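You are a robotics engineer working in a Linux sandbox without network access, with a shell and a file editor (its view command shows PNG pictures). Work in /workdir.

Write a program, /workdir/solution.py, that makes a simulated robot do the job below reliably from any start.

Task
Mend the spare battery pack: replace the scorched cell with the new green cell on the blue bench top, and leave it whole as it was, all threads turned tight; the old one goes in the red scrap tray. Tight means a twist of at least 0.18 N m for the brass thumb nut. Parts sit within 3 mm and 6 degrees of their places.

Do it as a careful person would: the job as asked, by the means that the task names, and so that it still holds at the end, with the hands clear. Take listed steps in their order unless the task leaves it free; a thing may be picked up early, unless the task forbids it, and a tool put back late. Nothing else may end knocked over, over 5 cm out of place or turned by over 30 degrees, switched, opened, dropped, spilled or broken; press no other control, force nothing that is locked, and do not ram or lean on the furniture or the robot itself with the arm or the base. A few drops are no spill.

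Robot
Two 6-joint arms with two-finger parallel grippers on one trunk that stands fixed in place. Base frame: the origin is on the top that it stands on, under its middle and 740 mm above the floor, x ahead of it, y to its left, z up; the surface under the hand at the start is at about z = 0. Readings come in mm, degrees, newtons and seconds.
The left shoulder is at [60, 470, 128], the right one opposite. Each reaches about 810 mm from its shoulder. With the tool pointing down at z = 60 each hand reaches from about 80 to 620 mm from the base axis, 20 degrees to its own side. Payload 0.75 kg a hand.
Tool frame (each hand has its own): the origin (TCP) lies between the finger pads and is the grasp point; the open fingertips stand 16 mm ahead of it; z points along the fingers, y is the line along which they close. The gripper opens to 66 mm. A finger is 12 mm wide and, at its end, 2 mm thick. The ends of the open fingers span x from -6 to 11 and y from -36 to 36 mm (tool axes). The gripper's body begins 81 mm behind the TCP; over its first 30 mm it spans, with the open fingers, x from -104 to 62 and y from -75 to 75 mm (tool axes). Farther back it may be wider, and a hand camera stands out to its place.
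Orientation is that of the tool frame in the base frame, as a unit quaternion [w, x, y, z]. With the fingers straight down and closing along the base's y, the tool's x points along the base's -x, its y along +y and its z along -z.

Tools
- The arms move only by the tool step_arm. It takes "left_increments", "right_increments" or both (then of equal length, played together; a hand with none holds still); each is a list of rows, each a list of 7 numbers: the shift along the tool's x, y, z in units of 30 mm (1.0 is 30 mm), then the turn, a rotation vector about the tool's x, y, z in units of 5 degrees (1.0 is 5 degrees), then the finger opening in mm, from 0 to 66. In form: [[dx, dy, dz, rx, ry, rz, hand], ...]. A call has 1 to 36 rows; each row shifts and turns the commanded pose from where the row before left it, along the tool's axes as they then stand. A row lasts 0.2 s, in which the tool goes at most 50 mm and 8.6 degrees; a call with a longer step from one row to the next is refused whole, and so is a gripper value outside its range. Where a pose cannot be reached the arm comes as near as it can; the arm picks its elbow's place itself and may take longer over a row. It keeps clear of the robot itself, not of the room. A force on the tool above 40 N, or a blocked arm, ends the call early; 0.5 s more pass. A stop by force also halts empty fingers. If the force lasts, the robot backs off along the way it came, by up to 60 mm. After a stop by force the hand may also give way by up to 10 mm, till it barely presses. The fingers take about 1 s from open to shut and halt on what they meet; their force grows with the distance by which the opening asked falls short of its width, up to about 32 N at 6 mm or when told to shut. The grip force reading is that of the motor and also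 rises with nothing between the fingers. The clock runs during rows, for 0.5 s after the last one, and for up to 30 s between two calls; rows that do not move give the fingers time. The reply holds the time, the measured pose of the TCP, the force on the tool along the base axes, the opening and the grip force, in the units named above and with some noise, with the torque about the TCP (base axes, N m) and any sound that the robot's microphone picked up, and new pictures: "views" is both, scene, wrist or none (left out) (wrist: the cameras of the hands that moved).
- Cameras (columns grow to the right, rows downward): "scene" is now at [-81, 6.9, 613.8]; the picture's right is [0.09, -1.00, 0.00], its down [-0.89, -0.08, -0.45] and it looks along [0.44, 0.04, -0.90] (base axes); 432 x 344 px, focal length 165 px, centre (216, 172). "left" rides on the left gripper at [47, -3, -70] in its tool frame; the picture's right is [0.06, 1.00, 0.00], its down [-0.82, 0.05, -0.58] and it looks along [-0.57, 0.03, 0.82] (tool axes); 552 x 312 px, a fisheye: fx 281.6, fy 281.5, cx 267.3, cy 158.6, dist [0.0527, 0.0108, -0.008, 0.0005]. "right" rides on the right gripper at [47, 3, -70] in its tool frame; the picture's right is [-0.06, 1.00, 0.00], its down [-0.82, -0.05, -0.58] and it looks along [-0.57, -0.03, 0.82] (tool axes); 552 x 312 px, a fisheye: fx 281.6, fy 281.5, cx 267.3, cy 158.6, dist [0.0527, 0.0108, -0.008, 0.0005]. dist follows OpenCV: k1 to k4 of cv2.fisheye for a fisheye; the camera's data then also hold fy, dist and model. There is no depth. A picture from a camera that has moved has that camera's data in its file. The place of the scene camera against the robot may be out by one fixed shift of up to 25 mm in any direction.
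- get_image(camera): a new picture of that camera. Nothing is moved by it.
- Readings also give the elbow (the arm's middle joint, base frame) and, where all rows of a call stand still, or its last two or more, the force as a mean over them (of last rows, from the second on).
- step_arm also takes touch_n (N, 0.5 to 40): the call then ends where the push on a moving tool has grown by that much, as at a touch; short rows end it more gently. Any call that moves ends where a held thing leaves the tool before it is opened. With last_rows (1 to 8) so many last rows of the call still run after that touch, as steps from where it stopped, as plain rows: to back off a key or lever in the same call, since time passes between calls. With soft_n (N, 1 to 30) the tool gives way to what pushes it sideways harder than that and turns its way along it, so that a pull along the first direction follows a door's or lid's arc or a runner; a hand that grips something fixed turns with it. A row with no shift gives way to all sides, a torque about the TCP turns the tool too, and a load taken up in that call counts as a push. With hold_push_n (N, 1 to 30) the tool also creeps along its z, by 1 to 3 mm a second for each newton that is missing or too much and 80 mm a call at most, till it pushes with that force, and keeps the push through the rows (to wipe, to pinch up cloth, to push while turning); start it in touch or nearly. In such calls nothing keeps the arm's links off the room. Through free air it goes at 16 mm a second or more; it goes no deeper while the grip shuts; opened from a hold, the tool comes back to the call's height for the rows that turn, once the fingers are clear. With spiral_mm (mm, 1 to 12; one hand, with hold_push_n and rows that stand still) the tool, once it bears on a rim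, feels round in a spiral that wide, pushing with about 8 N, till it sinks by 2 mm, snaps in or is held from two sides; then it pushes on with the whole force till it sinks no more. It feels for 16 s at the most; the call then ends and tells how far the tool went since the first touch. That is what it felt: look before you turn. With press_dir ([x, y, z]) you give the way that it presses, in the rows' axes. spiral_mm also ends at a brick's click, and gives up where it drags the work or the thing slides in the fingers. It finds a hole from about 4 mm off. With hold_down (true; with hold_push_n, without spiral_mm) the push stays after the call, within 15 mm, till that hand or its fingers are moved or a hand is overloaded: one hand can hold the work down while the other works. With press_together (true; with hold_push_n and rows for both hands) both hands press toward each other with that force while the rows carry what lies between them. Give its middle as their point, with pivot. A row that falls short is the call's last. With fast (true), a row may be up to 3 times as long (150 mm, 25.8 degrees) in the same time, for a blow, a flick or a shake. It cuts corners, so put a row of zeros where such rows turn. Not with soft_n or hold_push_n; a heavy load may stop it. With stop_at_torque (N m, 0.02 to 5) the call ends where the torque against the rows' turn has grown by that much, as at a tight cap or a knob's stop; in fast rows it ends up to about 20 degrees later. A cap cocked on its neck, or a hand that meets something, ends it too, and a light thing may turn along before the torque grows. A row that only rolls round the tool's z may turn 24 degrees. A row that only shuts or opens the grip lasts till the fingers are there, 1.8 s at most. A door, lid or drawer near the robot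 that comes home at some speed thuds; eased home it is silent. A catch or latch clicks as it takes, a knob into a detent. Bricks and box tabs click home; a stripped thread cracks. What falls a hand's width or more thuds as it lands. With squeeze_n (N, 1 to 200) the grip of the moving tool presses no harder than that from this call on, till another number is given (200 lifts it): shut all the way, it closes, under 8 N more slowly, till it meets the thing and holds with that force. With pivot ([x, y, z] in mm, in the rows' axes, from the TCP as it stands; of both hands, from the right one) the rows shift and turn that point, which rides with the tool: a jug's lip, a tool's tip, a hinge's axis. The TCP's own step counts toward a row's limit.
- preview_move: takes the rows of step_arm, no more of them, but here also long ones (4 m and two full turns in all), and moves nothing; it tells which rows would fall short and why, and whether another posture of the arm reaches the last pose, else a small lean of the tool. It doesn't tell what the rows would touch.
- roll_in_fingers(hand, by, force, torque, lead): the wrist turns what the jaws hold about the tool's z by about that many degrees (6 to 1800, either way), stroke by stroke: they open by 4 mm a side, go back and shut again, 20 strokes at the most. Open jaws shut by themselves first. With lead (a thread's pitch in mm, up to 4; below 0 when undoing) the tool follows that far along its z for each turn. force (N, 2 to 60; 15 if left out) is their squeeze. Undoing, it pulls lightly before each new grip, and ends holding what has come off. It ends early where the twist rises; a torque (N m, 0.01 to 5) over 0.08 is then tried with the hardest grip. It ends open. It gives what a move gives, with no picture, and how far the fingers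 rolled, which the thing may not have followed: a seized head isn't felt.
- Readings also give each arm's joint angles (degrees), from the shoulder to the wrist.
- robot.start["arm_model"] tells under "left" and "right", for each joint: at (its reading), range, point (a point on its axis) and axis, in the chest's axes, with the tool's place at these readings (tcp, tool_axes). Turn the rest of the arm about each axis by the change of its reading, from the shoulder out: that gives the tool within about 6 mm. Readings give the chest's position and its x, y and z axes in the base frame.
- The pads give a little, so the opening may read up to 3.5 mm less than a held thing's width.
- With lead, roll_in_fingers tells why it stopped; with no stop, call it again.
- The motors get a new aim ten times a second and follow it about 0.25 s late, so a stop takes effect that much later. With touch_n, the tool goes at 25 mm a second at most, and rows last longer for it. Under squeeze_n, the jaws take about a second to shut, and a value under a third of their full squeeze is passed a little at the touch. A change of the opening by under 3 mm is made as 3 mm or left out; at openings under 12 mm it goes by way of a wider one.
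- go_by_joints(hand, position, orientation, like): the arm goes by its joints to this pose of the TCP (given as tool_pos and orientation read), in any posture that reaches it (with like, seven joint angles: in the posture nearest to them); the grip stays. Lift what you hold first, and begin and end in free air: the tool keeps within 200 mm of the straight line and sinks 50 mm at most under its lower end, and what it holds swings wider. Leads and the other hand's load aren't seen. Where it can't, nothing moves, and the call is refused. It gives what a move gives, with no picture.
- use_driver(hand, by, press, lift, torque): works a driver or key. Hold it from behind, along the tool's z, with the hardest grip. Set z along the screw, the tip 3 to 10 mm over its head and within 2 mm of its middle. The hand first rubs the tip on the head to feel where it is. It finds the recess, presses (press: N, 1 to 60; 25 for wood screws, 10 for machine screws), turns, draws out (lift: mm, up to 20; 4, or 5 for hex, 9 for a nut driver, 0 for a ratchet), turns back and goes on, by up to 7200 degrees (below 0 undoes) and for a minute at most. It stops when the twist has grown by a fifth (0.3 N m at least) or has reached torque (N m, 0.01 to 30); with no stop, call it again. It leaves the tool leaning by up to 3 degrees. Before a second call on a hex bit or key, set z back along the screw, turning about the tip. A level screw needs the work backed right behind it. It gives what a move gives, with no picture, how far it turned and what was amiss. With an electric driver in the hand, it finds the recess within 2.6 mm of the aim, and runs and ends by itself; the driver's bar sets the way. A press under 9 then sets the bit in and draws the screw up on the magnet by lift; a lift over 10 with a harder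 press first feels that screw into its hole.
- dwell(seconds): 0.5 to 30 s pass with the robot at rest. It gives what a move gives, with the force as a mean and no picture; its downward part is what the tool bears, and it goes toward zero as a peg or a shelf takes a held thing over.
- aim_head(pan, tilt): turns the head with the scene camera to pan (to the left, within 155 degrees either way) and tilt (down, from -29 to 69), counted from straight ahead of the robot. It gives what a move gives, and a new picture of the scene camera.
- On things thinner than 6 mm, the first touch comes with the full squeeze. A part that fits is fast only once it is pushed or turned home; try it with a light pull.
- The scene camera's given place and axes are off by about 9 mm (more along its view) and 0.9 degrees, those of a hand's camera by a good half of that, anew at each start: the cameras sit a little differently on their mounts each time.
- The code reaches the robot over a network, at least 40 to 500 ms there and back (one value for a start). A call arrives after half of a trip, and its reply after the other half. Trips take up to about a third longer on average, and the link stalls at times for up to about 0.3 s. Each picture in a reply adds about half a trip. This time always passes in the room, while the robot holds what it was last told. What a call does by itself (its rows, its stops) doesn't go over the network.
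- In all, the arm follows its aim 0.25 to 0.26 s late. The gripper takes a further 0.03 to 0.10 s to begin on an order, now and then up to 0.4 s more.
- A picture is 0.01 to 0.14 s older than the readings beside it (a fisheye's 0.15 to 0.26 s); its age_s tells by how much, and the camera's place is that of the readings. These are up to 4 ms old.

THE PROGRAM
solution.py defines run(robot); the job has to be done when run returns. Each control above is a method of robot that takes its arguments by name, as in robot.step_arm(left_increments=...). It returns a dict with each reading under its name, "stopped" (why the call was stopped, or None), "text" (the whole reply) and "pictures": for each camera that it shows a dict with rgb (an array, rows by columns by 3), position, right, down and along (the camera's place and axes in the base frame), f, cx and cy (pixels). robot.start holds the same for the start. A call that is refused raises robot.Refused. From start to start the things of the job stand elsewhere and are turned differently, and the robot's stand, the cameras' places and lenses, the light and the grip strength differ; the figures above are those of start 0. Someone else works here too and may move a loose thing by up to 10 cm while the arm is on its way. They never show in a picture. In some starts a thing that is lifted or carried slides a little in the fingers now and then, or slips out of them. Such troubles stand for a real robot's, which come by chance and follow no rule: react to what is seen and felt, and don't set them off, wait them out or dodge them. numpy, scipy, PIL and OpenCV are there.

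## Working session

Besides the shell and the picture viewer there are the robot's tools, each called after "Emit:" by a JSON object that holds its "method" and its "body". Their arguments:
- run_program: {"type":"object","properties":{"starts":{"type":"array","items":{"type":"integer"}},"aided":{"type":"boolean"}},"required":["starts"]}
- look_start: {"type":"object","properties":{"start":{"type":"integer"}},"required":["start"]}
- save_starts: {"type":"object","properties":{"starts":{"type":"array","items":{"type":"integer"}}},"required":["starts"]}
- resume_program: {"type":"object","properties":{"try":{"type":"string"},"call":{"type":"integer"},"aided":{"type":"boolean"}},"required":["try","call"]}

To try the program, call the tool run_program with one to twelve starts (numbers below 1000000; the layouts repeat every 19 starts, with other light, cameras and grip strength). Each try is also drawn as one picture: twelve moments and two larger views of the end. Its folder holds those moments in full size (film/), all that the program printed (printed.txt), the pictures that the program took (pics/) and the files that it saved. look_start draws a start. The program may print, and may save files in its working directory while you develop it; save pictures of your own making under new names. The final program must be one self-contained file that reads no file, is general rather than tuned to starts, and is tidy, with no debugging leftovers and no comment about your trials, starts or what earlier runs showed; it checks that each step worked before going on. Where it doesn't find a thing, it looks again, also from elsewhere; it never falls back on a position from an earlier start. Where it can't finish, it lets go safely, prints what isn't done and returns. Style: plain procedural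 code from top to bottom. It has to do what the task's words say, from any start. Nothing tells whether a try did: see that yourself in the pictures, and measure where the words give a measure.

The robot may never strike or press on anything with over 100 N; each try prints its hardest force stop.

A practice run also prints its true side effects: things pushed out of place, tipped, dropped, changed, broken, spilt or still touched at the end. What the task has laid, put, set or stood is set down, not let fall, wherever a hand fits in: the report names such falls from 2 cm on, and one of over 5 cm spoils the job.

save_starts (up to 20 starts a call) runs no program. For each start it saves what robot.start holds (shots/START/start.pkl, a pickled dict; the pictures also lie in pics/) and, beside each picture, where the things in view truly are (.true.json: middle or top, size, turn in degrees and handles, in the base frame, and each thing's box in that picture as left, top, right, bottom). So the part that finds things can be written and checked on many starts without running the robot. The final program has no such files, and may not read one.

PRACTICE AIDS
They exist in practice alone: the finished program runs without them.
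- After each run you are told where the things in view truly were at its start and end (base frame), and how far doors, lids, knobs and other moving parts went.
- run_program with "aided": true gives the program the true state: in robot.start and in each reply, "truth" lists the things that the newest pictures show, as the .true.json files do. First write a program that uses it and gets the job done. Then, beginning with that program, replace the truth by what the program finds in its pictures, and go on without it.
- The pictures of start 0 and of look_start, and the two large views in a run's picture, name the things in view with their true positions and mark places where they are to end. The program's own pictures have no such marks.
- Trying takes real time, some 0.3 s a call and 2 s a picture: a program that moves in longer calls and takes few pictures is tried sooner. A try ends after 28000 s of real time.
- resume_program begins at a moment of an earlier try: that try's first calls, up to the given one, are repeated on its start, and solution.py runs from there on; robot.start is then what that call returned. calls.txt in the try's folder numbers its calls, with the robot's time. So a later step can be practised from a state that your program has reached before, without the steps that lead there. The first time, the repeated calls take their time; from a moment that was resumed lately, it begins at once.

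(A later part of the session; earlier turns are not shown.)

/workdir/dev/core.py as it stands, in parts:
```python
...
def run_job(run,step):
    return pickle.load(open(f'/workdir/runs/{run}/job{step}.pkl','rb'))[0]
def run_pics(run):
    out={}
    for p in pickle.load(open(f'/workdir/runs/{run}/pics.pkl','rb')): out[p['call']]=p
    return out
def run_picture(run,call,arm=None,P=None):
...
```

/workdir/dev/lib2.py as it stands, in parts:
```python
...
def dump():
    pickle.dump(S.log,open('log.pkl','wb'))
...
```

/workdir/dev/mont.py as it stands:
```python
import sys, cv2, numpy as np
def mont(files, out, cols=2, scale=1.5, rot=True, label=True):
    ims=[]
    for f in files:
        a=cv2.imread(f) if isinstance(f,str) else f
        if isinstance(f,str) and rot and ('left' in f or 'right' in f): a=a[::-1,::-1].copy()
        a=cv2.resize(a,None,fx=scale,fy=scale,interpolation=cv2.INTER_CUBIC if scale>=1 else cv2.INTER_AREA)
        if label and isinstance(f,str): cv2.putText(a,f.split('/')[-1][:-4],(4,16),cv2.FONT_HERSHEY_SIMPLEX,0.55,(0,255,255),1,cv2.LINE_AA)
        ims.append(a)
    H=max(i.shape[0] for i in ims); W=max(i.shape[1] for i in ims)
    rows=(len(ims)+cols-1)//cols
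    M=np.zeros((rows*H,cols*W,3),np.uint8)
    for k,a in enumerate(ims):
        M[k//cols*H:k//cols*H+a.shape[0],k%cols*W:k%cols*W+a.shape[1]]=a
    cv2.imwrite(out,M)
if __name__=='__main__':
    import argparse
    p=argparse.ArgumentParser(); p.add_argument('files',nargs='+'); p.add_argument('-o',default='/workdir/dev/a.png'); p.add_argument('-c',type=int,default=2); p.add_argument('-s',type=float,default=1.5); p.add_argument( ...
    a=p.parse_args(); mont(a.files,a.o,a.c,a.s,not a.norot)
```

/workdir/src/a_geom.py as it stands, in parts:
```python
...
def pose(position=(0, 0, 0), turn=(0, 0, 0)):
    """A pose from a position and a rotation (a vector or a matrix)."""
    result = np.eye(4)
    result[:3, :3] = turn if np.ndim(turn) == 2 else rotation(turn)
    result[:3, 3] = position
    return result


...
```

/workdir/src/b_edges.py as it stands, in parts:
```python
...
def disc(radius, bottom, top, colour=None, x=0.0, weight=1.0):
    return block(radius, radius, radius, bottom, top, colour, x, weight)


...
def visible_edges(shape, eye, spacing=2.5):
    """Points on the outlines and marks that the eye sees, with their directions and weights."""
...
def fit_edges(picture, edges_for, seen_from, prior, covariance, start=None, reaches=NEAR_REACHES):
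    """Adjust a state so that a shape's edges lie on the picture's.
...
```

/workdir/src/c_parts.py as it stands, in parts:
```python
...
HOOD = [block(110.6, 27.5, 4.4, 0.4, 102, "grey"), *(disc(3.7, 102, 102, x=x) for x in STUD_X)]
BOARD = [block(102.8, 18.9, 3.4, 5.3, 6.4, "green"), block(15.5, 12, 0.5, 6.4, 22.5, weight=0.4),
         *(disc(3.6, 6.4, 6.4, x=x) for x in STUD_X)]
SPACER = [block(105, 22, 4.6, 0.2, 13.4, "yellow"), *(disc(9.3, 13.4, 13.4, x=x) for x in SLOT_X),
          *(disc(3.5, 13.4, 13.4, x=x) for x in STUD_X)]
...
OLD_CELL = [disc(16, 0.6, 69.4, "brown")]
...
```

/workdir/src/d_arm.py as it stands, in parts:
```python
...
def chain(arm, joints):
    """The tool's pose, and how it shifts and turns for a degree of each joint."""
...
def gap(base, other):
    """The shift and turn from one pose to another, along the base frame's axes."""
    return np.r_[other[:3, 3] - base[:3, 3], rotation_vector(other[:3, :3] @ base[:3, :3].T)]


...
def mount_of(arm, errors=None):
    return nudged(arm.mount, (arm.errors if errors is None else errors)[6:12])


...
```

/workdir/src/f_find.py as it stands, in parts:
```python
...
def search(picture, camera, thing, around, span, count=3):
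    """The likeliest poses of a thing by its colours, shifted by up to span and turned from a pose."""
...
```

View /workdir/dev/a.png

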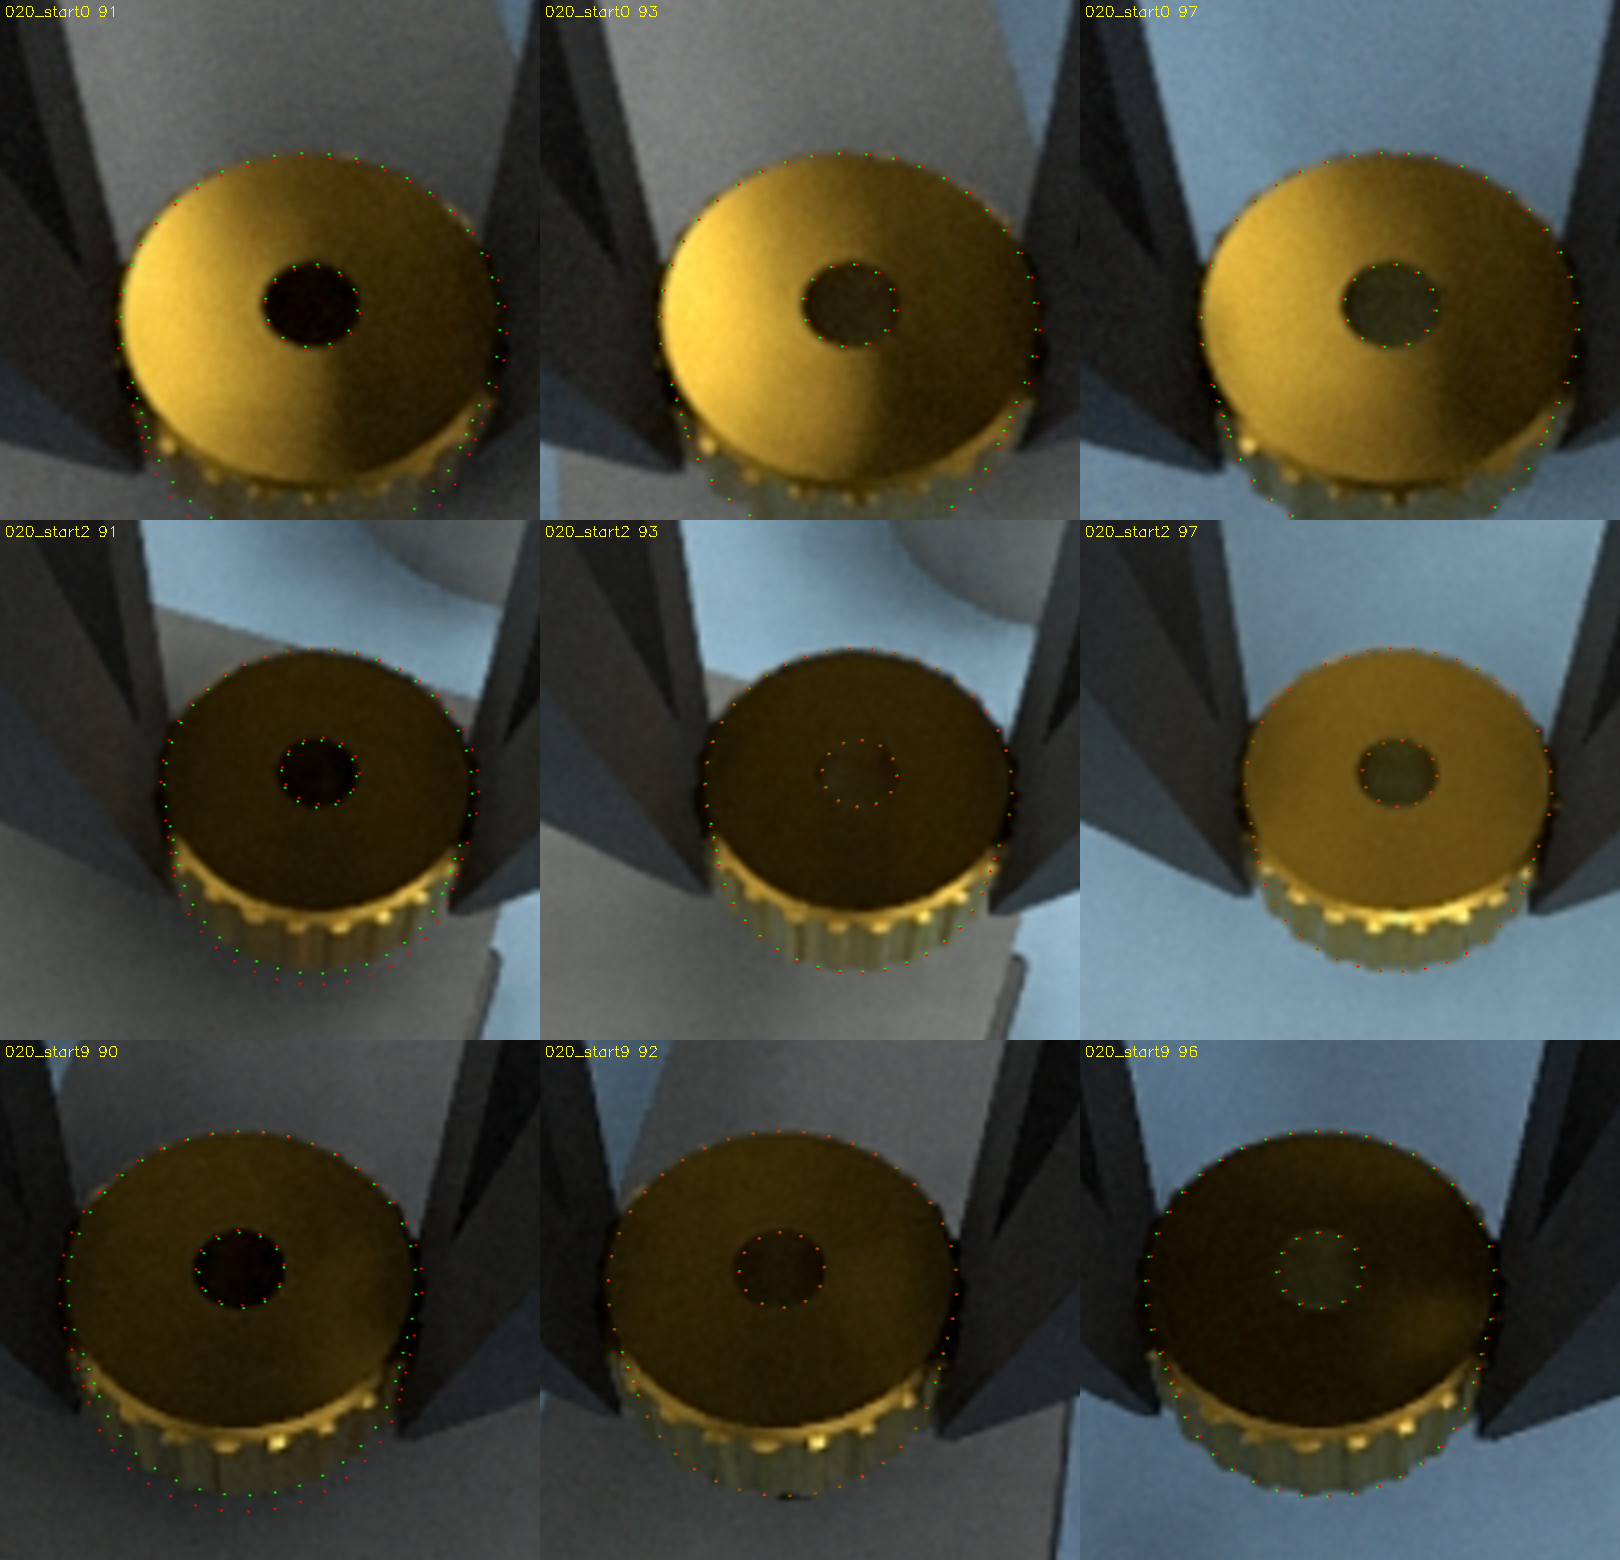

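```bash
cd /workdir && cat > dev/t30.py <<'E'
exec(open('/workdir/dev/core.py').read())
# first in-hand pictures of every pick
items={}
for d in sorted(glob.glob('/workdir/runs/020_start*')):
    run=d.split('/')[-1]; P=run_pics(run); prev=None
    for c in sorted(P):
        p=P[c]
        if p['load'] and prev!=(p['name'],p['load']):
            arm,pic=run_picture(run,c,P=P)
            items.setdefault((p['load'],p['name'] if 'cell' in p['load'] else ''),[]).append((run,c,inv(mount_of(arm)),p['hold'].copy(),pic))
        prev=(p['name'],p['load'])
pickle.dump(items,open('/tmp/first.pkl','wb'))
for k,v in items.items(): print(k,len(v))
E
python3 dev/t30.py
cat > dev/t31.py <<'E'
exec(open('/workdir/dev/core.py').read())
items=pickle.load(open('/tmp/first.pkl','rb'))
def fits(key,shape,doubt):
    out=[]
    for run,c,camera,hold,pic in items[key]:
        sf=lambda s: camera@pose(s[:3],s[3:])@hold
        f=fit_edges(pic,lambda e:visible_edges(shape,e,1.5),sf,np.zeros(6),np.diag(doubt)**2)
        out.append(np.r_[gap(hold,inv(camera)@sf(f.state)),f.share])
    return np.array(out)
if __name__=='__main__':
  for r,b,t in ((13.1,1.5,15),(12.8,2.5,15),(12.7,2.2,15.3),(12.6,2,15.3),(12.6,1.5,15.3),(12.5,1.5,15.5)):
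    shape=[disc(r,b,t),disc(12.5,15.5,15.5,'yellow',weight=0),disc(3.15,16,16,weight=2)]
    o=fits(('nut',''),shape,(2,1,2,1,3,1)); print(r,b,t,'mean',o.mean(0),'sd',o.std(0))
  for key,shape in ((('hood',''),HOOD),(('board',''),BOARD),(('spacer',''),SPACER),(('old cell','left'),OLD_CELL),(('old cell','right'),OLD_CELL)):
    o=fits(key,shape,(2,1,2,1,3,1)); print(key,'mean',o.mean(0),'sd',o.std(0))
E
python3 dev/t31.py
```

```text
('nut', '') 23
('hood', '') 11
('board', '') 11
('spacer', '') 11
('old cell', 'left') 13
('old cell', 'right') 11
13.1 1.5 15 mean [-1.03  0.04  0.67  0.01 -1.7   0.    0.69] sd [1.19 0.44 1.26 0.16 1.45 0.01 0.09]
12.8 2.5 15 mean [-1.31  0.08  0.37  0.02 -3.03  0.    0.83] sd [0.42 0.38 0.46 0.22 0.44 0.01 0.04]
12.7 2.2 15.3 mean [-1.23  0.08  0.48  0.02 -2.58  0.    0.81] sd [0.4  0.39 0.46 0.2  0.41 0.01 0.04]
12.6 2 15.3 mean [-1.1   0.06  0.16  0.05 -2.81  0.    0.8 ] sd [0.44 0.38 0.45 0.23 0.44 0.01 0.05]
12.6 1.5 15.3 mean [-1.23  0.06  0.29  0.04 -3.    0.    0.78] sd [0.45 0.38 0.52 0.24 0.68 0.01 0.06]
12.5 1.5 15.5 mean [-1.08  0.06  0.2   0.05 -2.68  0.    0.78] sd [0.42 0.37 0.49 0.23 0.64 0.01 0.06]
('hood', '') mean [-0.26  0.48  0.05 -0.04 -0.03  0.01  0.91] sd [0.36 0.53 0.12 0.2  0.07 0.1  0.03]
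('board', '') mean [-0.1   0.33 -0.26  0.    0.16 -0.01  0.75] sd [0.29 0.5  0.17 0.21 0.12 0.08 0.04]
('spacer', '') mean [0.   0.14 0.06 0.24 0.05 0.02 0.91] sd [0.12 0.3  0.21 0.23 0.1  0.08 0.03]
('old cell', 'left') mean [-0.11  0.3  -0.1   0.05 -0.13  0.02  0.65] sd [0.36 0.35 0.4  0.19 0.54 0.02 0.1 ]
('old cell', 'right') mean [-0.1  -0.34 -0.38  0.03 -0.94 -0.16  0.6 ] sd [0.61 0.55 1.25 0.04 0.96 0.61 0.2 ]
```

```bash
cd /workdir && cat > dev/t32.py <<'E'
__name__='x'
exec(open('/workdir/dev/t31.py').read())
for r,b,t,h in ((12.9,3.5,15,16),(12.9,4.5,15,16),(13.0,4.2,15,16),(13.0,4.2,15.3,16),(12.8,4.0,15.3,16),(12.8,4.0,15.3,15.7),(13,5,15,16)):
    shape=[disc(r,b,t),disc(12.5,15.5,15.5,'yellow',weight=0),disc(3.15,h,h,weight=2)]
    o=fits(('nut',''),shape,(2,1,2,1,3,1)); print(r,b,t,h,'mean',o.mean(0),'sd',o.std(0))
E
python3 dev/t32.py; python3 - <<'E'
exec(open('/workdir/dev/core.py').read())
ims=[]
arm,pic=run_picture('020_start6',276); a=np.ascontiguousarray(pic.lens['rgb'][::-1,::-1,::-1])[260:312,50:190]
cv2.imwrite('/workdir/dev/a.png',cv2.resize(a,None,fx=9,fy=9,interpolation=cv2.INTER_CUBIC))
E
```

```text
12.9 3.5 15 16 mean [-1.02  0.08  0.27  0.02 -2.26  0.    0.86] sd [0.46 0.38 0.48 0.22 0.43 0.01 0.04]
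12.9 4.5 15 16 mean [-0.32  0.06 -0.46  0.01 -1.46  0.    0.88] sd [0.41 0.37 0.46 0.23 0.4  0.01 0.04]
13.0 4.2 15 16 mean [-0.79  0.09  0.22 -0.01 -1.67  0.    0.87] sd [0.44 0.38 0.48 0.2  0.4  0.01 0.04]
13.0 4.2 15.3 16 mean [-0.88  0.1   0.69 -0.02 -1.06  0.    0.86] sd [0.42 0.39 0.48 0.16 0.41 0.01 0.04]
12.8 4.0 15.3 16 mean [-0.49  0.06 -0.09  0.03 -1.27  0.    0.86] sd [0.42 0.38 0.47 0.2  0.41 0.01 0.05]
12.8 4.0 15.3 15.7 mean [-0.35  0.07 -0.16  0.01 -0.4   0.    0.87] sd [0.41 0.37 0.48 0.16 0.42 0.01 0.04]
13 5 15 16 mean [-0.19  0.06 -0.42  0.01 -0.99  0.    0.88] sd [0.38 0.37 0.46 0.21 0.39 0.01 0.03]
```

View /workdir/dev/a.png

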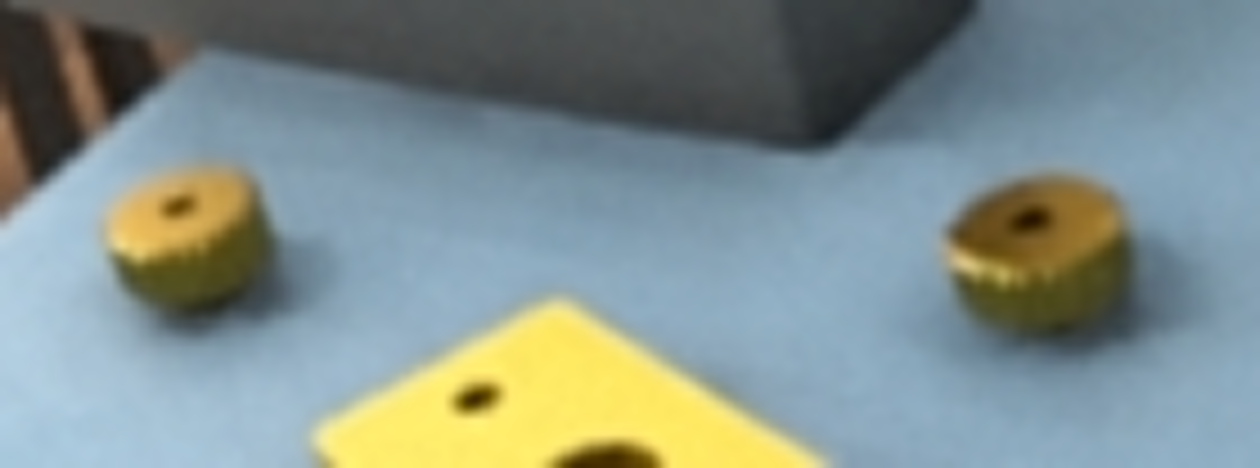

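```bash
cd /workdir && cat > dev/t32.py <<'E'
__name__='x'
exec(open('/workdir/dev/t31.py').read())
for r,b,t,h in ((12.95,4.8,15.3,15.8),(12.95,5,15.3,15.9),(13.0,5,15.4,15.9),(12.9,4.6,15.3,15.7),(13,5.3,15.3,16)):
    shape=[disc(r,b,t),disc(12.5,15.5,15.5,'yellow',weight=0),disc(3.15,h,h,weight=2)]
    o=fits(('nut',''),shape,(2,1,2,1,3,1)); print(r,b,t,h,'mean',o.mean(0),'sd',o.std(0))
E
python3 dev/t32.py
```

```text
12.95 4.8 15.3 15.8 mean [-0.16  0.09 -0.14 -0.01 -0.01  0.    0.87] sd [0.38 0.37 0.49 0.16 0.51 0.01 0.04]
12.95 5 15.3 15.9 mean [-0.05  0.07 -0.28  0.01 -0.08  0.    0.88] sd [0.38 0.37 0.48 0.16 0.47 0.01 0.04]
13.0 5 15.4 15.9 mean [-0.21  0.09  0.1   0.    0.09  0.    0.87] sd [0.39 0.37 0.49 0.15 0.52 0.01 0.04]
12.9 4.6 15.3 15.7 mean [-0.14  0.08 -0.22 -0.    0.1   0.    0.87] sd [0.39 0.37 0.5  0.15 0.48 0.01 0.04]
13 5.3 15.3 16 mean [-0.    0.07 -0.27  0.   -0.09  0.    0.87] sd [0.36 0.37 0.47 0.15 0.42 0.01 0.03]
```

```bash
cd /workdir && for d in runs/020_start*; do grep -H "hold " $d/log.txt | sed 's/  */ /g' | python3 -c "
import sys,re
first=set()
for l in sys.stdin:
    m=re.search(r'\[(\d+)\] (\w) hold ([a-z ]+) w ([\d.]+) (NO|\[[^\]]*\])(.*)',l)
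    if not m: continue
    if m[5]=='NO': print(l.split(':')[0][5:-8],m[1],m[3],m[4],'NO',m[6]); continue
    v=[float(x) for x in m[5][1:-1].split()]
    if m[3]=='nut' and v[0]<-1.5 and v[2]<3.7 and v[4]<-2.4: continue
    if max(map(abs,v[:3]))>1.6 or max(map(abs,v[3:]))>1.5: print(l.split(':')[0][5:-8],m[1],m[2],m[3],m[4],v,m[6][:30])
"; done
```

```text
020_start0 216 l board 22.9 [-0.13, 0.1, 4.01, -0.21, 0.07, 0.06]  0.76/0.75/129 0.53/0.84/76 0.
020_start0 270 l old cell 31.1 [-4.09, 0.11, -0.57, -0.08, -4.43, -0.0]  0.90/0.57/106 0.88/0.57/102 0
020_start1 243 l spacer 43.3 [0.1, 0.04, 6.98, -0.17, 0.68, -0.16]  0.96/0.96/351 0.96/0.96/350 0
020_start1 286 r old cell 29.3 [0.53, -0.14, -0.88, 0.01, -3.96, 0.43]  0.82/0.23/100 0.76/0.26/79 0.
020_start10 94 l nut 24.8 [1.08, 0.39, -1.11, -0.39, 2.61, -0.02]  0.71/1.00/37 0.71/1.00/36 0.6
020_start10 188 l hood 54.7 [0.14, 0.14, 3.81, -0.1, 0.07, -0.06]  0.98/0.93/213 0.97/0.94/207 0
020_start10 241 l spacer 43.6 [0.08, -0.05, 1.98, 0.0, 0.3, -0.15]  0.87/0.84/293 0.85/0.84/291 0
020_start10 264 l old cell 31.0 [-7.23, -0.07, -0.62, 0.57, -7.39, 0.06]  0.62/0.72/53 0.64/0.48/54 0.6
020_start10 291 old cell 29.5 NO  0.49/0.37/33 0.36/0.52/26 0.36/0.54/25
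020_start10 292 old cell 29.5 NO  0.50/0.39/35 0.43/0.47/25 0.34/0.53/22
020_start10 301 r old cell 29.5 [0.04, 0.36, 2.98, -0.05, -4.08, 1.03]  0.51/0.82/35 0.42/0.81/35 0.4
020_start11 123 l nut 24.3 [0.69, -0.12, 2.48, 0.05, 7.12, 0.01]  0.64/1.00/30 0.61/1.00/28 0.5
020_start11 278 l spacer 43.2 [0.1, -0.02, 5.92, -0.11, 0.29, -0.21]  0.93/0.95/340 0.93/0.95/335 0
020_start11 330 r old cell 30.5 [-0.79, -0.01, -0.85, -0.06, 2.3, -1.14]  0.72/0.23/76 0.70/0.09/81 0.6
020_start11 337 r old cell 30.5 [0.72, -0.8, -2.68, 0.03, 0.05, -0.6]  0.77/0.28/93 0.74/0.24/82 0.5
020_start12 186 l nut 24.8 [-4.78, 0.77, 3.92, -0.32, -4.3, -0.03]  0.79/1.00/43 0.77/1.00/40 0.7
020_start12 252 l nut 24.8 [-3.56, 0.72, 3.85, -0.45, -3.45, -0.03]  0.81/1.00/45 0.79/1.00/44 0.7
020_start12 370 l old cell 31.1 [-6.31, -0.96, -0.04, 0.91, -5.95, 0.05]  0.57/0.52/43 0.50/0.54/32 0.5
020_start12 372 l old cell 31.1 [-2.17, 0.15, -1.9, -0.4, -3.68, -0.09]  0.76/0.63/72 0.72/0.55/65 0.8
020_start12 400 old cell 27.8 NO  0.45/0.55/31 0.54/0.27/43 0.44/0.52/29
020_start12 401 old cell 27.8 NO  0.41/0.57/28 0.43/0.46/28 0.41/0.57/24
020_start5 119 l nut 24.5 [-0.38, 0.04, 3.53, -0.01, -0.1, 0.0]  0.82/1.00/49 0.83/1.00/48 0.8
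020_start5 177 l nut 24.8 [-4.44, 0.03, 3.83, -0.25, -5.41, -0.01]  0.74/1.00/39 0.71/1.00/37 0.7
020_start5 209 l hood 54.7 [0.6, -0.13, 3.71, 0.06, 0.04, -0.14]  0.99/0.99/225 0.99/0.99/222 0
020_start5 298 l old cell 31.0 [-2.16, 0.36, 0.22, -0.25, -1.91, -0.01]  0.90/0.58/99 0.93/0.59/112 0.
020_start5 316 r old cell 29.9 [0.72, -0.14, -1.36, 0.01, -1.66, -0.18]  0.78/0.45/89 0.79/0.38/90 0.6
020_start5 329 r old cell 29.2 [-0.34, 0.05, -3.19, -0.01, 3.94, -0.12]  0.76/0.40/86 0.76/0.40/85 0.7
020_start7 272 l old cell 31.0 [-7.41, -1.58, -0.14, 2.16, -7.08, 0.17]  0.68/0.60/55 0.62/0.49/49 0.6
020_start7 279 l old cell 31.0 [6.1, 2.45, 1.54, -2.13, 6.92, -0.12]  0.93/0.62/109 0.81/0.70/82 0.
020_start7 299 r old cell 27.6 [-3.65, -0.85, -2.4, 0.1, 0.08, 0.07]  0.55/0.59/41 0.53/0.61/39 0.4
020_start7 306 r old cell 27.6 [2.36, -0.84, 1.63, 0.05, -3.36, -1.47]  0.54/0.60/38 0.52/0.49/38 0.5
020_start8 251 l spacer 43.6 [0.23, 0.19, 2.55, -0.2, 0.53, 0.22]  0.91/0.96/305 0.95/0.96/347 0
020_start8 296 r old cell 29.6 [-0.62, -1.24, -1.67, 0.1, -1.52, -0.04]  0.83/0.17/94 0.82/0.15/95 0.5
020_start9 294 l old cell 31.0 [-6.56, -1.0, -0.84, 1.51, -6.8, 0.12]  0.68/0.60/57 0.61/0.57/49 0.6
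020_start9 301 l old cell 31.0 [5.43, 1.58, 1.39, -1.35, 6.4, -0.08]  0.94/0.66/116 0.94/0.66/101 0
```

```bash
cd /workdir && cat > dev/t33.py <<'E'
exec(open('/workdir/dev/core.py').read())
SAG=np.array((0,0.221,0.157,1.94,0.535,0)); FR=np.array((0.11,0.089,0.203,0.12,0.26,0.06)); LF=np.array((0,0.146,0.096,0,0,0))
def lever(arm,q):
    tool,sl=chain(arm,q); r=-160*tool[:3,2]
    return (np.degrees(sl[:3].T)+np.cross(sl[3:].T,r))[:,2]/100
for d in sorted(glob.glob('/workdir/runs/020_start*')):
    job=run_job(d.split('/')[-1],0); T=pickle.load(open(d+'/trace.pkl','rb')); last={}; R={'left':[],'right':[]}; Z={'left':[],'right':[]}
    for t in T:
        arm=getattr(job,t['name']); p=last.get(t['name']); last[t['name']]=t
        if p is None or t['stopped'] or t['by'][-1] not in('settle','glide'): continue
        dq=t['joints']-p['joints']; f=lever(arm,t['joints'])
        r=t['aim']-t['joints']-SAG*f-(FR+LF*abs(f))*np.sign(dq)
        r[abs(dq)<0.3]=np.nan; R[t['name']].append(r)
    for h in R:
        if len(R[h])>5: print(d[-8:],h[0],len(R[h]),'mean',np.nanmean(R[h],0),'sd',np.nanstd(R[h],0))
print(lever(job.left,np.array([0,20,80,0,80,0.])), lever(job.right,np.array([0,20,80,0,80,0.])))
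E
python3 dev/t33.py 2>&1 | grep -v Warn
```

```text
0_start0 l 50 mean [-0.01  0.05 -0.06  0.04  0.07  0.02] sd [0.08 0.12 0.13 0.15 0.19 0.21]
0_start0 r 48 mean [ 0.01 -0.03  0.02 -0.   -0.04  0.01] sd [0.08 0.1  0.18 0.14 0.25 0.17]
0_start1 l 67 mean [-0.    0.01 -0.03 -0.05  0.01  0.08] sd [0.08 0.11 0.14 0.13 0.17 0.16]
0_start1 r 43 mean [ 0.02 -0.01 -0.06 -0.18  0.02  0.12] sd [0.08 0.11 0.16 0.23 0.22 0.2 ]
_start10 l 65 mean [-0.03 -0.03  0.05  0.03 -0.04  0.01] sd [0.09 0.12 0.15 0.15 0.19 0.2 ]
_start10 r 33 mean [ 0.04  0.11 -0.04 -0.01  0.02  0.07] sd [0.09 0.23 0.15 0.19 0.2  0.2 ]
_start11 l 87 mean [-0.03 -0.02  0.02  0.07  0.02  0.04] sd [0.11 0.11 0.15 0.11 0.17 0.15]
_start11 r 39 mean [ 0.    0.02 -0.05  0.07  0.05  0.02] sd [0.08 0.1  0.16 0.25 0.2  0.27]
_start12 l 67 mean [-0.    0.04 -0.01 -0.01  0.01  0.01] sd [0.13 0.12 0.13 0.12 0.15 0.24]
_start12 r 14 mean [ 0.06  0.   -0.08 -0.29  0.02  0.28] sd [0.11 0.1  0.11 0.24 0.24 0.24]
0_start2 l 67 mean [ 0.08  0.02  0.01 -0.   -0.03  0.02] sd [0.1  0.16 0.14 0.15 0.17 0.19]
0_start2 r 9 mean [ 0.04  0.02  0.1  -0.02 -0.13 -0.17] sd [0.1  0.1  0.18 0.31 0.22 0.32]
0_start3 l 52 mean [ 0.01  0.05 -0.01  0.02 -0.01  0.09] sd [0.09 0.09 0.13 0.11 0.14 0.14]
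0_start5 l 73 mean [ 0.07 -0.01  0.04 -0.01 -0.03  0.  ] sd [0.08 0.1  0.15 0.1  0.18 0.16]
0_start5 r 48 mean [ 0.02 -0.01  0.03  0.01 -0.01 -0.01] sd [0.11 0.09 0.13 0.16 0.15 0.21]
0_start6 l 63 mean [ 0.01  0.02  0.03 -0.01 -0.    0.  ] sd [0.12 0.11 0.12 0.13 0.15 0.2 ]
0_start6 r 11 mean [ 0.02 -0.02 -0.01 -0.15 -0.06  0.05] sd [0.09 0.07 0.15 0.43 0.22 0.48]
0_start7 l 73 mean [ 0.02  0.04 -0.02  0.05  0.01  0.05] sd [0.09 0.14 0.11 0.11 0.16 0.19]
0_start7 r 33 mean [ 0.    0.02  0.07  0.18 -0.06 -0.12] sd [0.08 0.16 0.18 0.22 0.2  0.29]
0_start8 l 70 mean [ 0.   -0.03  0.02 -0.04 -0.07  0.08] sd [0.13 0.12 0.14 0.16 0.17 0.25]
0_start8 r 35 mean [-0.02  0.1  -0.04 -0.06  0.03  0.09] sd [0.09 0.22 0.12 0.2  0.21 0.23]
0_start9 l 65 mean [-0.01 -0.   -0.04  0.01 -0.04  0.02] sd [0.11 0.18 0.14 0.11 0.17 0.17]
0_start9 r 10 mean [-0.05  0.05  0.06  0.4   0.12 -0.39] sd [0.06 0.04 0.07 0.37 0.1  0.47]
[ 0.   -4.54 -2.95 -0.    0.   -0.  ] [ 0.   -4.54 -2.95 -0.    0.   -0.  ]
```

```bash
cd /workdir && python3 - <<'E'
exec(open('/workdir/dev/core.py').read())
ims=[]
for run,c in (('020_start0',288),('020_start0',292),('020_start0',295),('020_start8',303),('020_start11',337),('020_start1',293)):
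    P=run_pics(run); c=min(P,key=lambda k:abs(k-c)); arm,pic=run_picture(run,c,P=P)
    ims.append(np.ascontiguousarray(pic.lens['rgb'][::-1,::-1,::-1]))
mont(ims,'/workdir/dev/a.png',2,1.2)
E
python3 dev/lay.py 2>/dev/null | head -30
```

```text
0 [175.  52.] -95.0 L 348 433 520 R 625 534 443 [292.9, 198.5, 292.1] [283.0, -57.8, 264.2] [60.0, 470.0, -48.0]
1 [254. 160.] -130.0 L 348 365 403 R 744 659 575 [300.3, 354.2, 353.4] [300.7, -469.5, 325.3] [60.0, 470.0, -48.0]
2 [140. 156.] -15.0 L 290 324 377 R 649 631 625 [279.8, 375.0, 303.4] [301.1, -469.7, 325.4] [60.0, 470.0, -48.0]
3 [155. 118.] -86.0 L 274 364 455 R 685 595 506 [384.8, 390.7, 296.8] [300.8, -469.6, 324.7] [60.0, 470.0, -48.0]
4 [207.  92.] -51.0 L 319 405 493 R 639 580 531 [307.7, 174.2, 265.7] [286.9, -36.5, 264.5] [60.0, 470.0, -48.0]
5 [178. 106.] -117.0 L 324 382 452 R 677 587 499 [411.9, 382.3, 265.2] [300.5, -469.4, 324.9] [60.0, 470.0, -48.0]
6 [226. 257.] -112.0 L 237 270 326 R 836 745 655 [346.0, 361.1, 266.1] [300.4, -469.8, 324.8] [60.0, 470.0, -48.0]
7 [211. 180.] -132.0 L 307 326 369 R 749 667 588 [267.4, 374.5, 326.8] [300.7, -470.1, 325.1] [60.0, 470.0, -48.0]
8 [156. 162.] -53.0 L 238 322 410 R 706 639 578 [398.6, 424.6, 266.1] [300.3, -470.4, 325.4] [60.0, 470.0, -48.0]
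9 [111. 149.] -84.0 L 233 325 416 R 711 621 530 [324.7, 381.9, 266.9] [300.7, -470.5, 325.3] [60.0, 470.0, -48.0]
10 [168. 178.] -122.0 L 265 311 374 R 742 656 573 [305.9, 464.9, 291.8] [300.6, -470.8, 325.1] [60.0, 470.0, -48.0]
11 [297. 115.] -146.0 L 436 426 437 R 709 631 557 [297.2, 191.3, 265.1] [287.7, -27.1, 264.2] [60.0, 470.0, -48.0]
12 [ 48. 194.] -112.0 L 192 276 364 R 749 664 580 [273.6, 361.7, 338.0] [300.3, -470.1, 324.9] [60.0, 470.0, -48.0]
13 [267. 160.] -64.0 L 281 372 464 R 731 663 600 [327.3, 320.9, 266.3] [300.6, -470.0, 325.0] [60.0, 470.0, -48.0]
14 [269. 181.] -25.0 L 279 356 439 R 701 683 678 [336.0, 351.2, 299.3] [300.5, -469.5, 324.8] [60.0, 470.0, -48.0]
15 [163.   1.] -96.0 L 393 480 568 R 573 482 390 [334.1, 113.2, 264.4] [310.6, -167.7, 265.7] [60.0, 470.0, -48.0]
16 [202. 102.] -80.0 L 304 394 485 R 674 589 506 [289.1, 204.1, 290.8] [286.0, -40.9, 264.4] [60.0, 470.0, -48.0]
17 [182.  -8.] -88.0 L 403 493 583 R 566 477 390 [287.1, 30.6, 264.6] [325.2, -262.1, 289.9] [60.0, 470.0, -48.0]
18 [160. 133.] -120.0 L 295 351 420 R 698 611 526 [270.5, 386.1, 331.1] [300.8, -469.4, 324.8] [60.0, 470.0, -48.0]
```

View /workdir/dev/a.png

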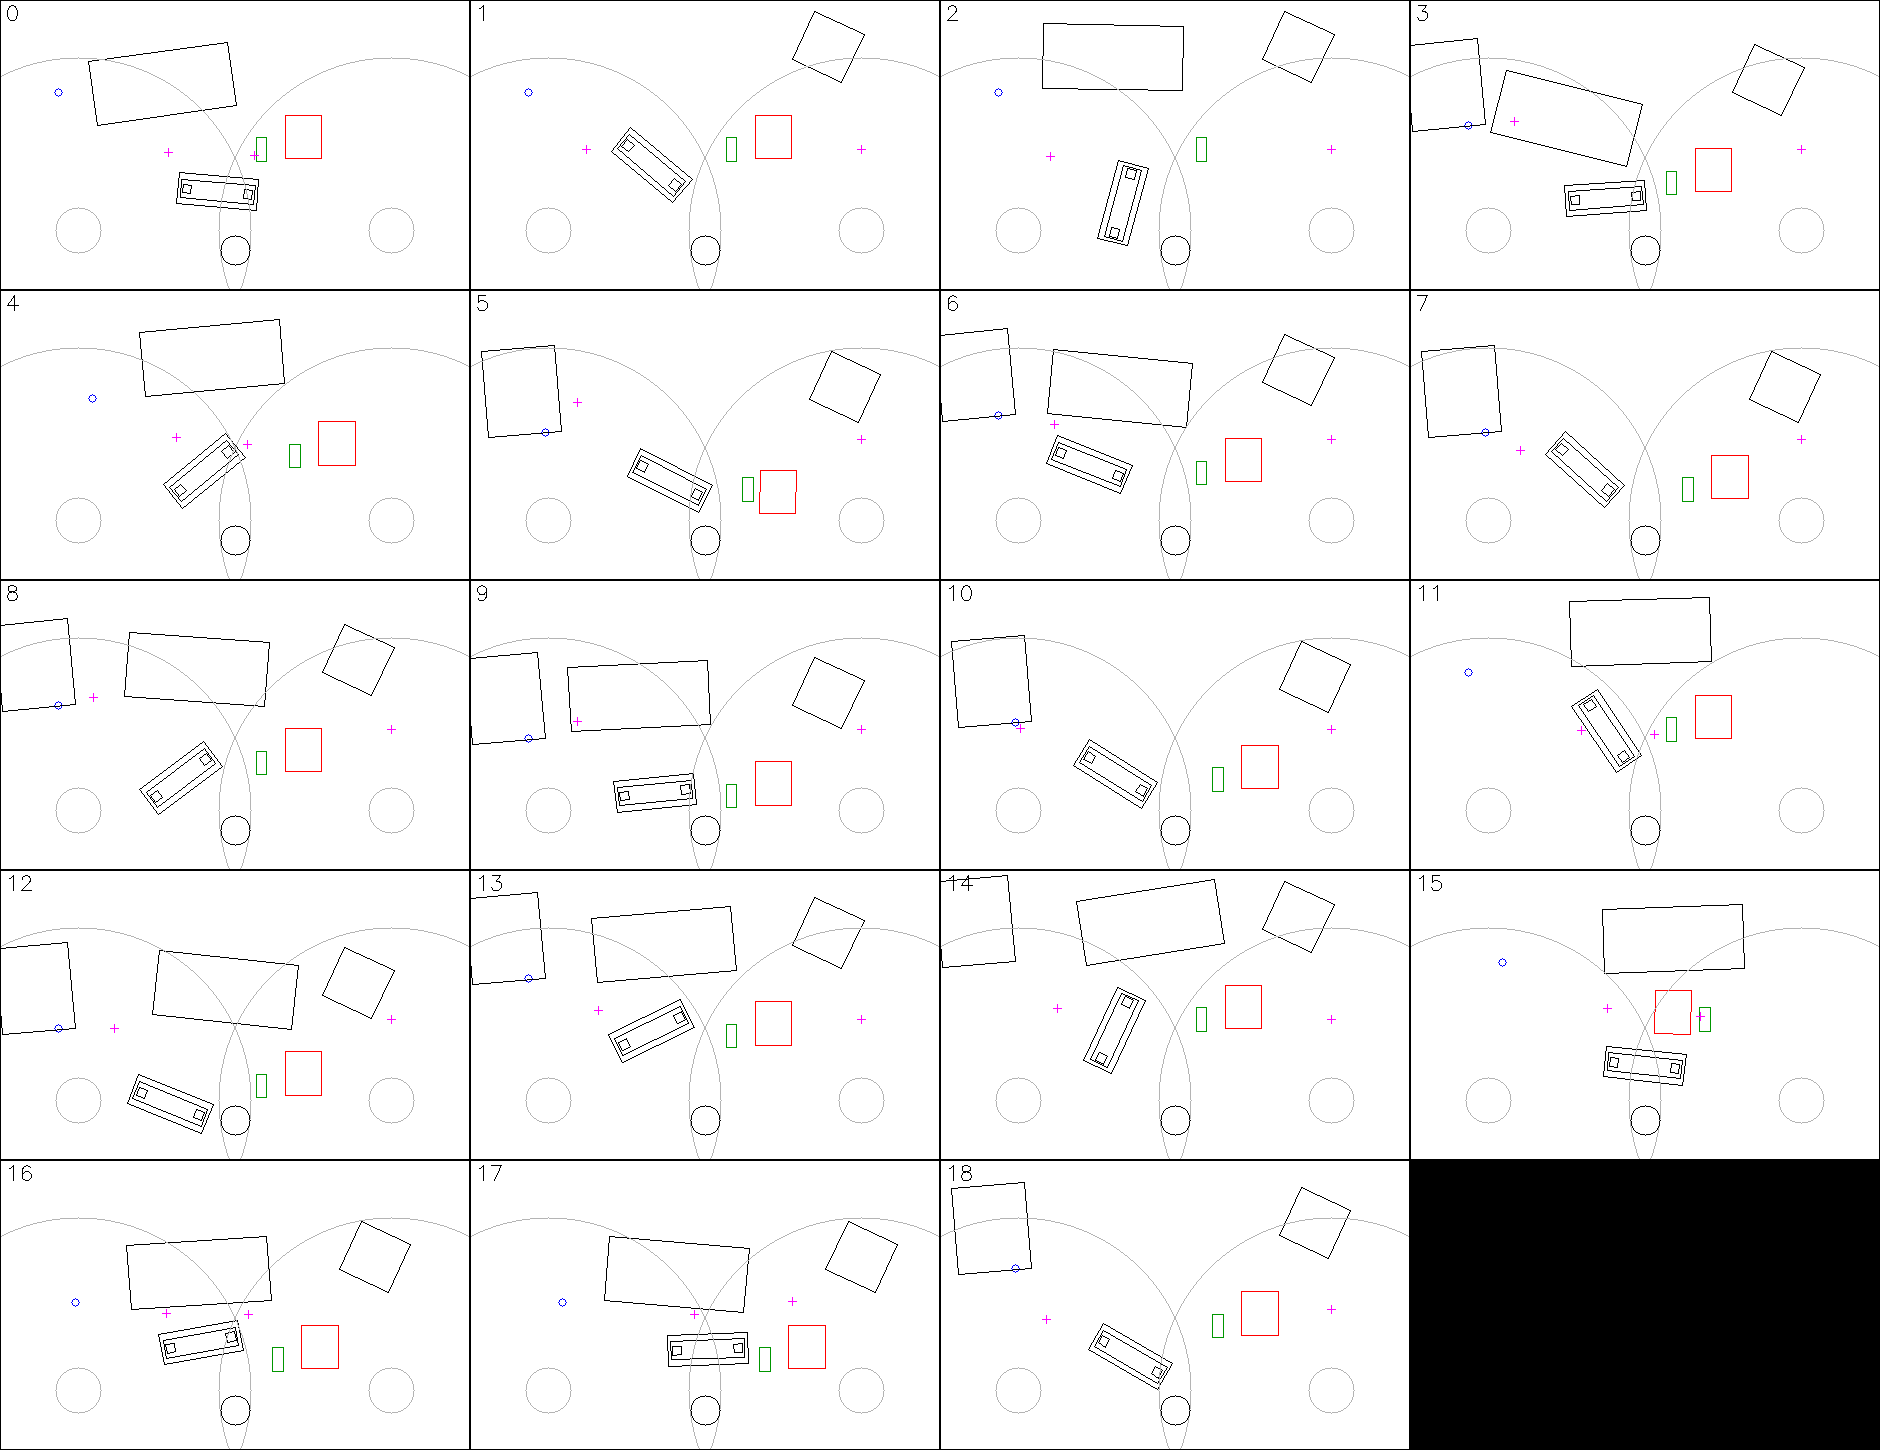

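```bash
cd /workdir && python3 - <<'E'
exec(open('/workdir/dev/core.py').read())
ims=[]
for run,c in (('020_start0',288),('020_start0',292),('020_start0',295),('020_start11',337)):
    P=run_pics(run); c=min(P,key=lambda k:abs(k-c)); arm,pic=run_picture(run,c,P=P)
    ims.append(np.ascontiguousarray(pic.lens['rgb'][::-1,::-1,::-1]))
mont(ims,'/workdir/dev/a.png',2,1.1)
E
```

```text
(no output)
```

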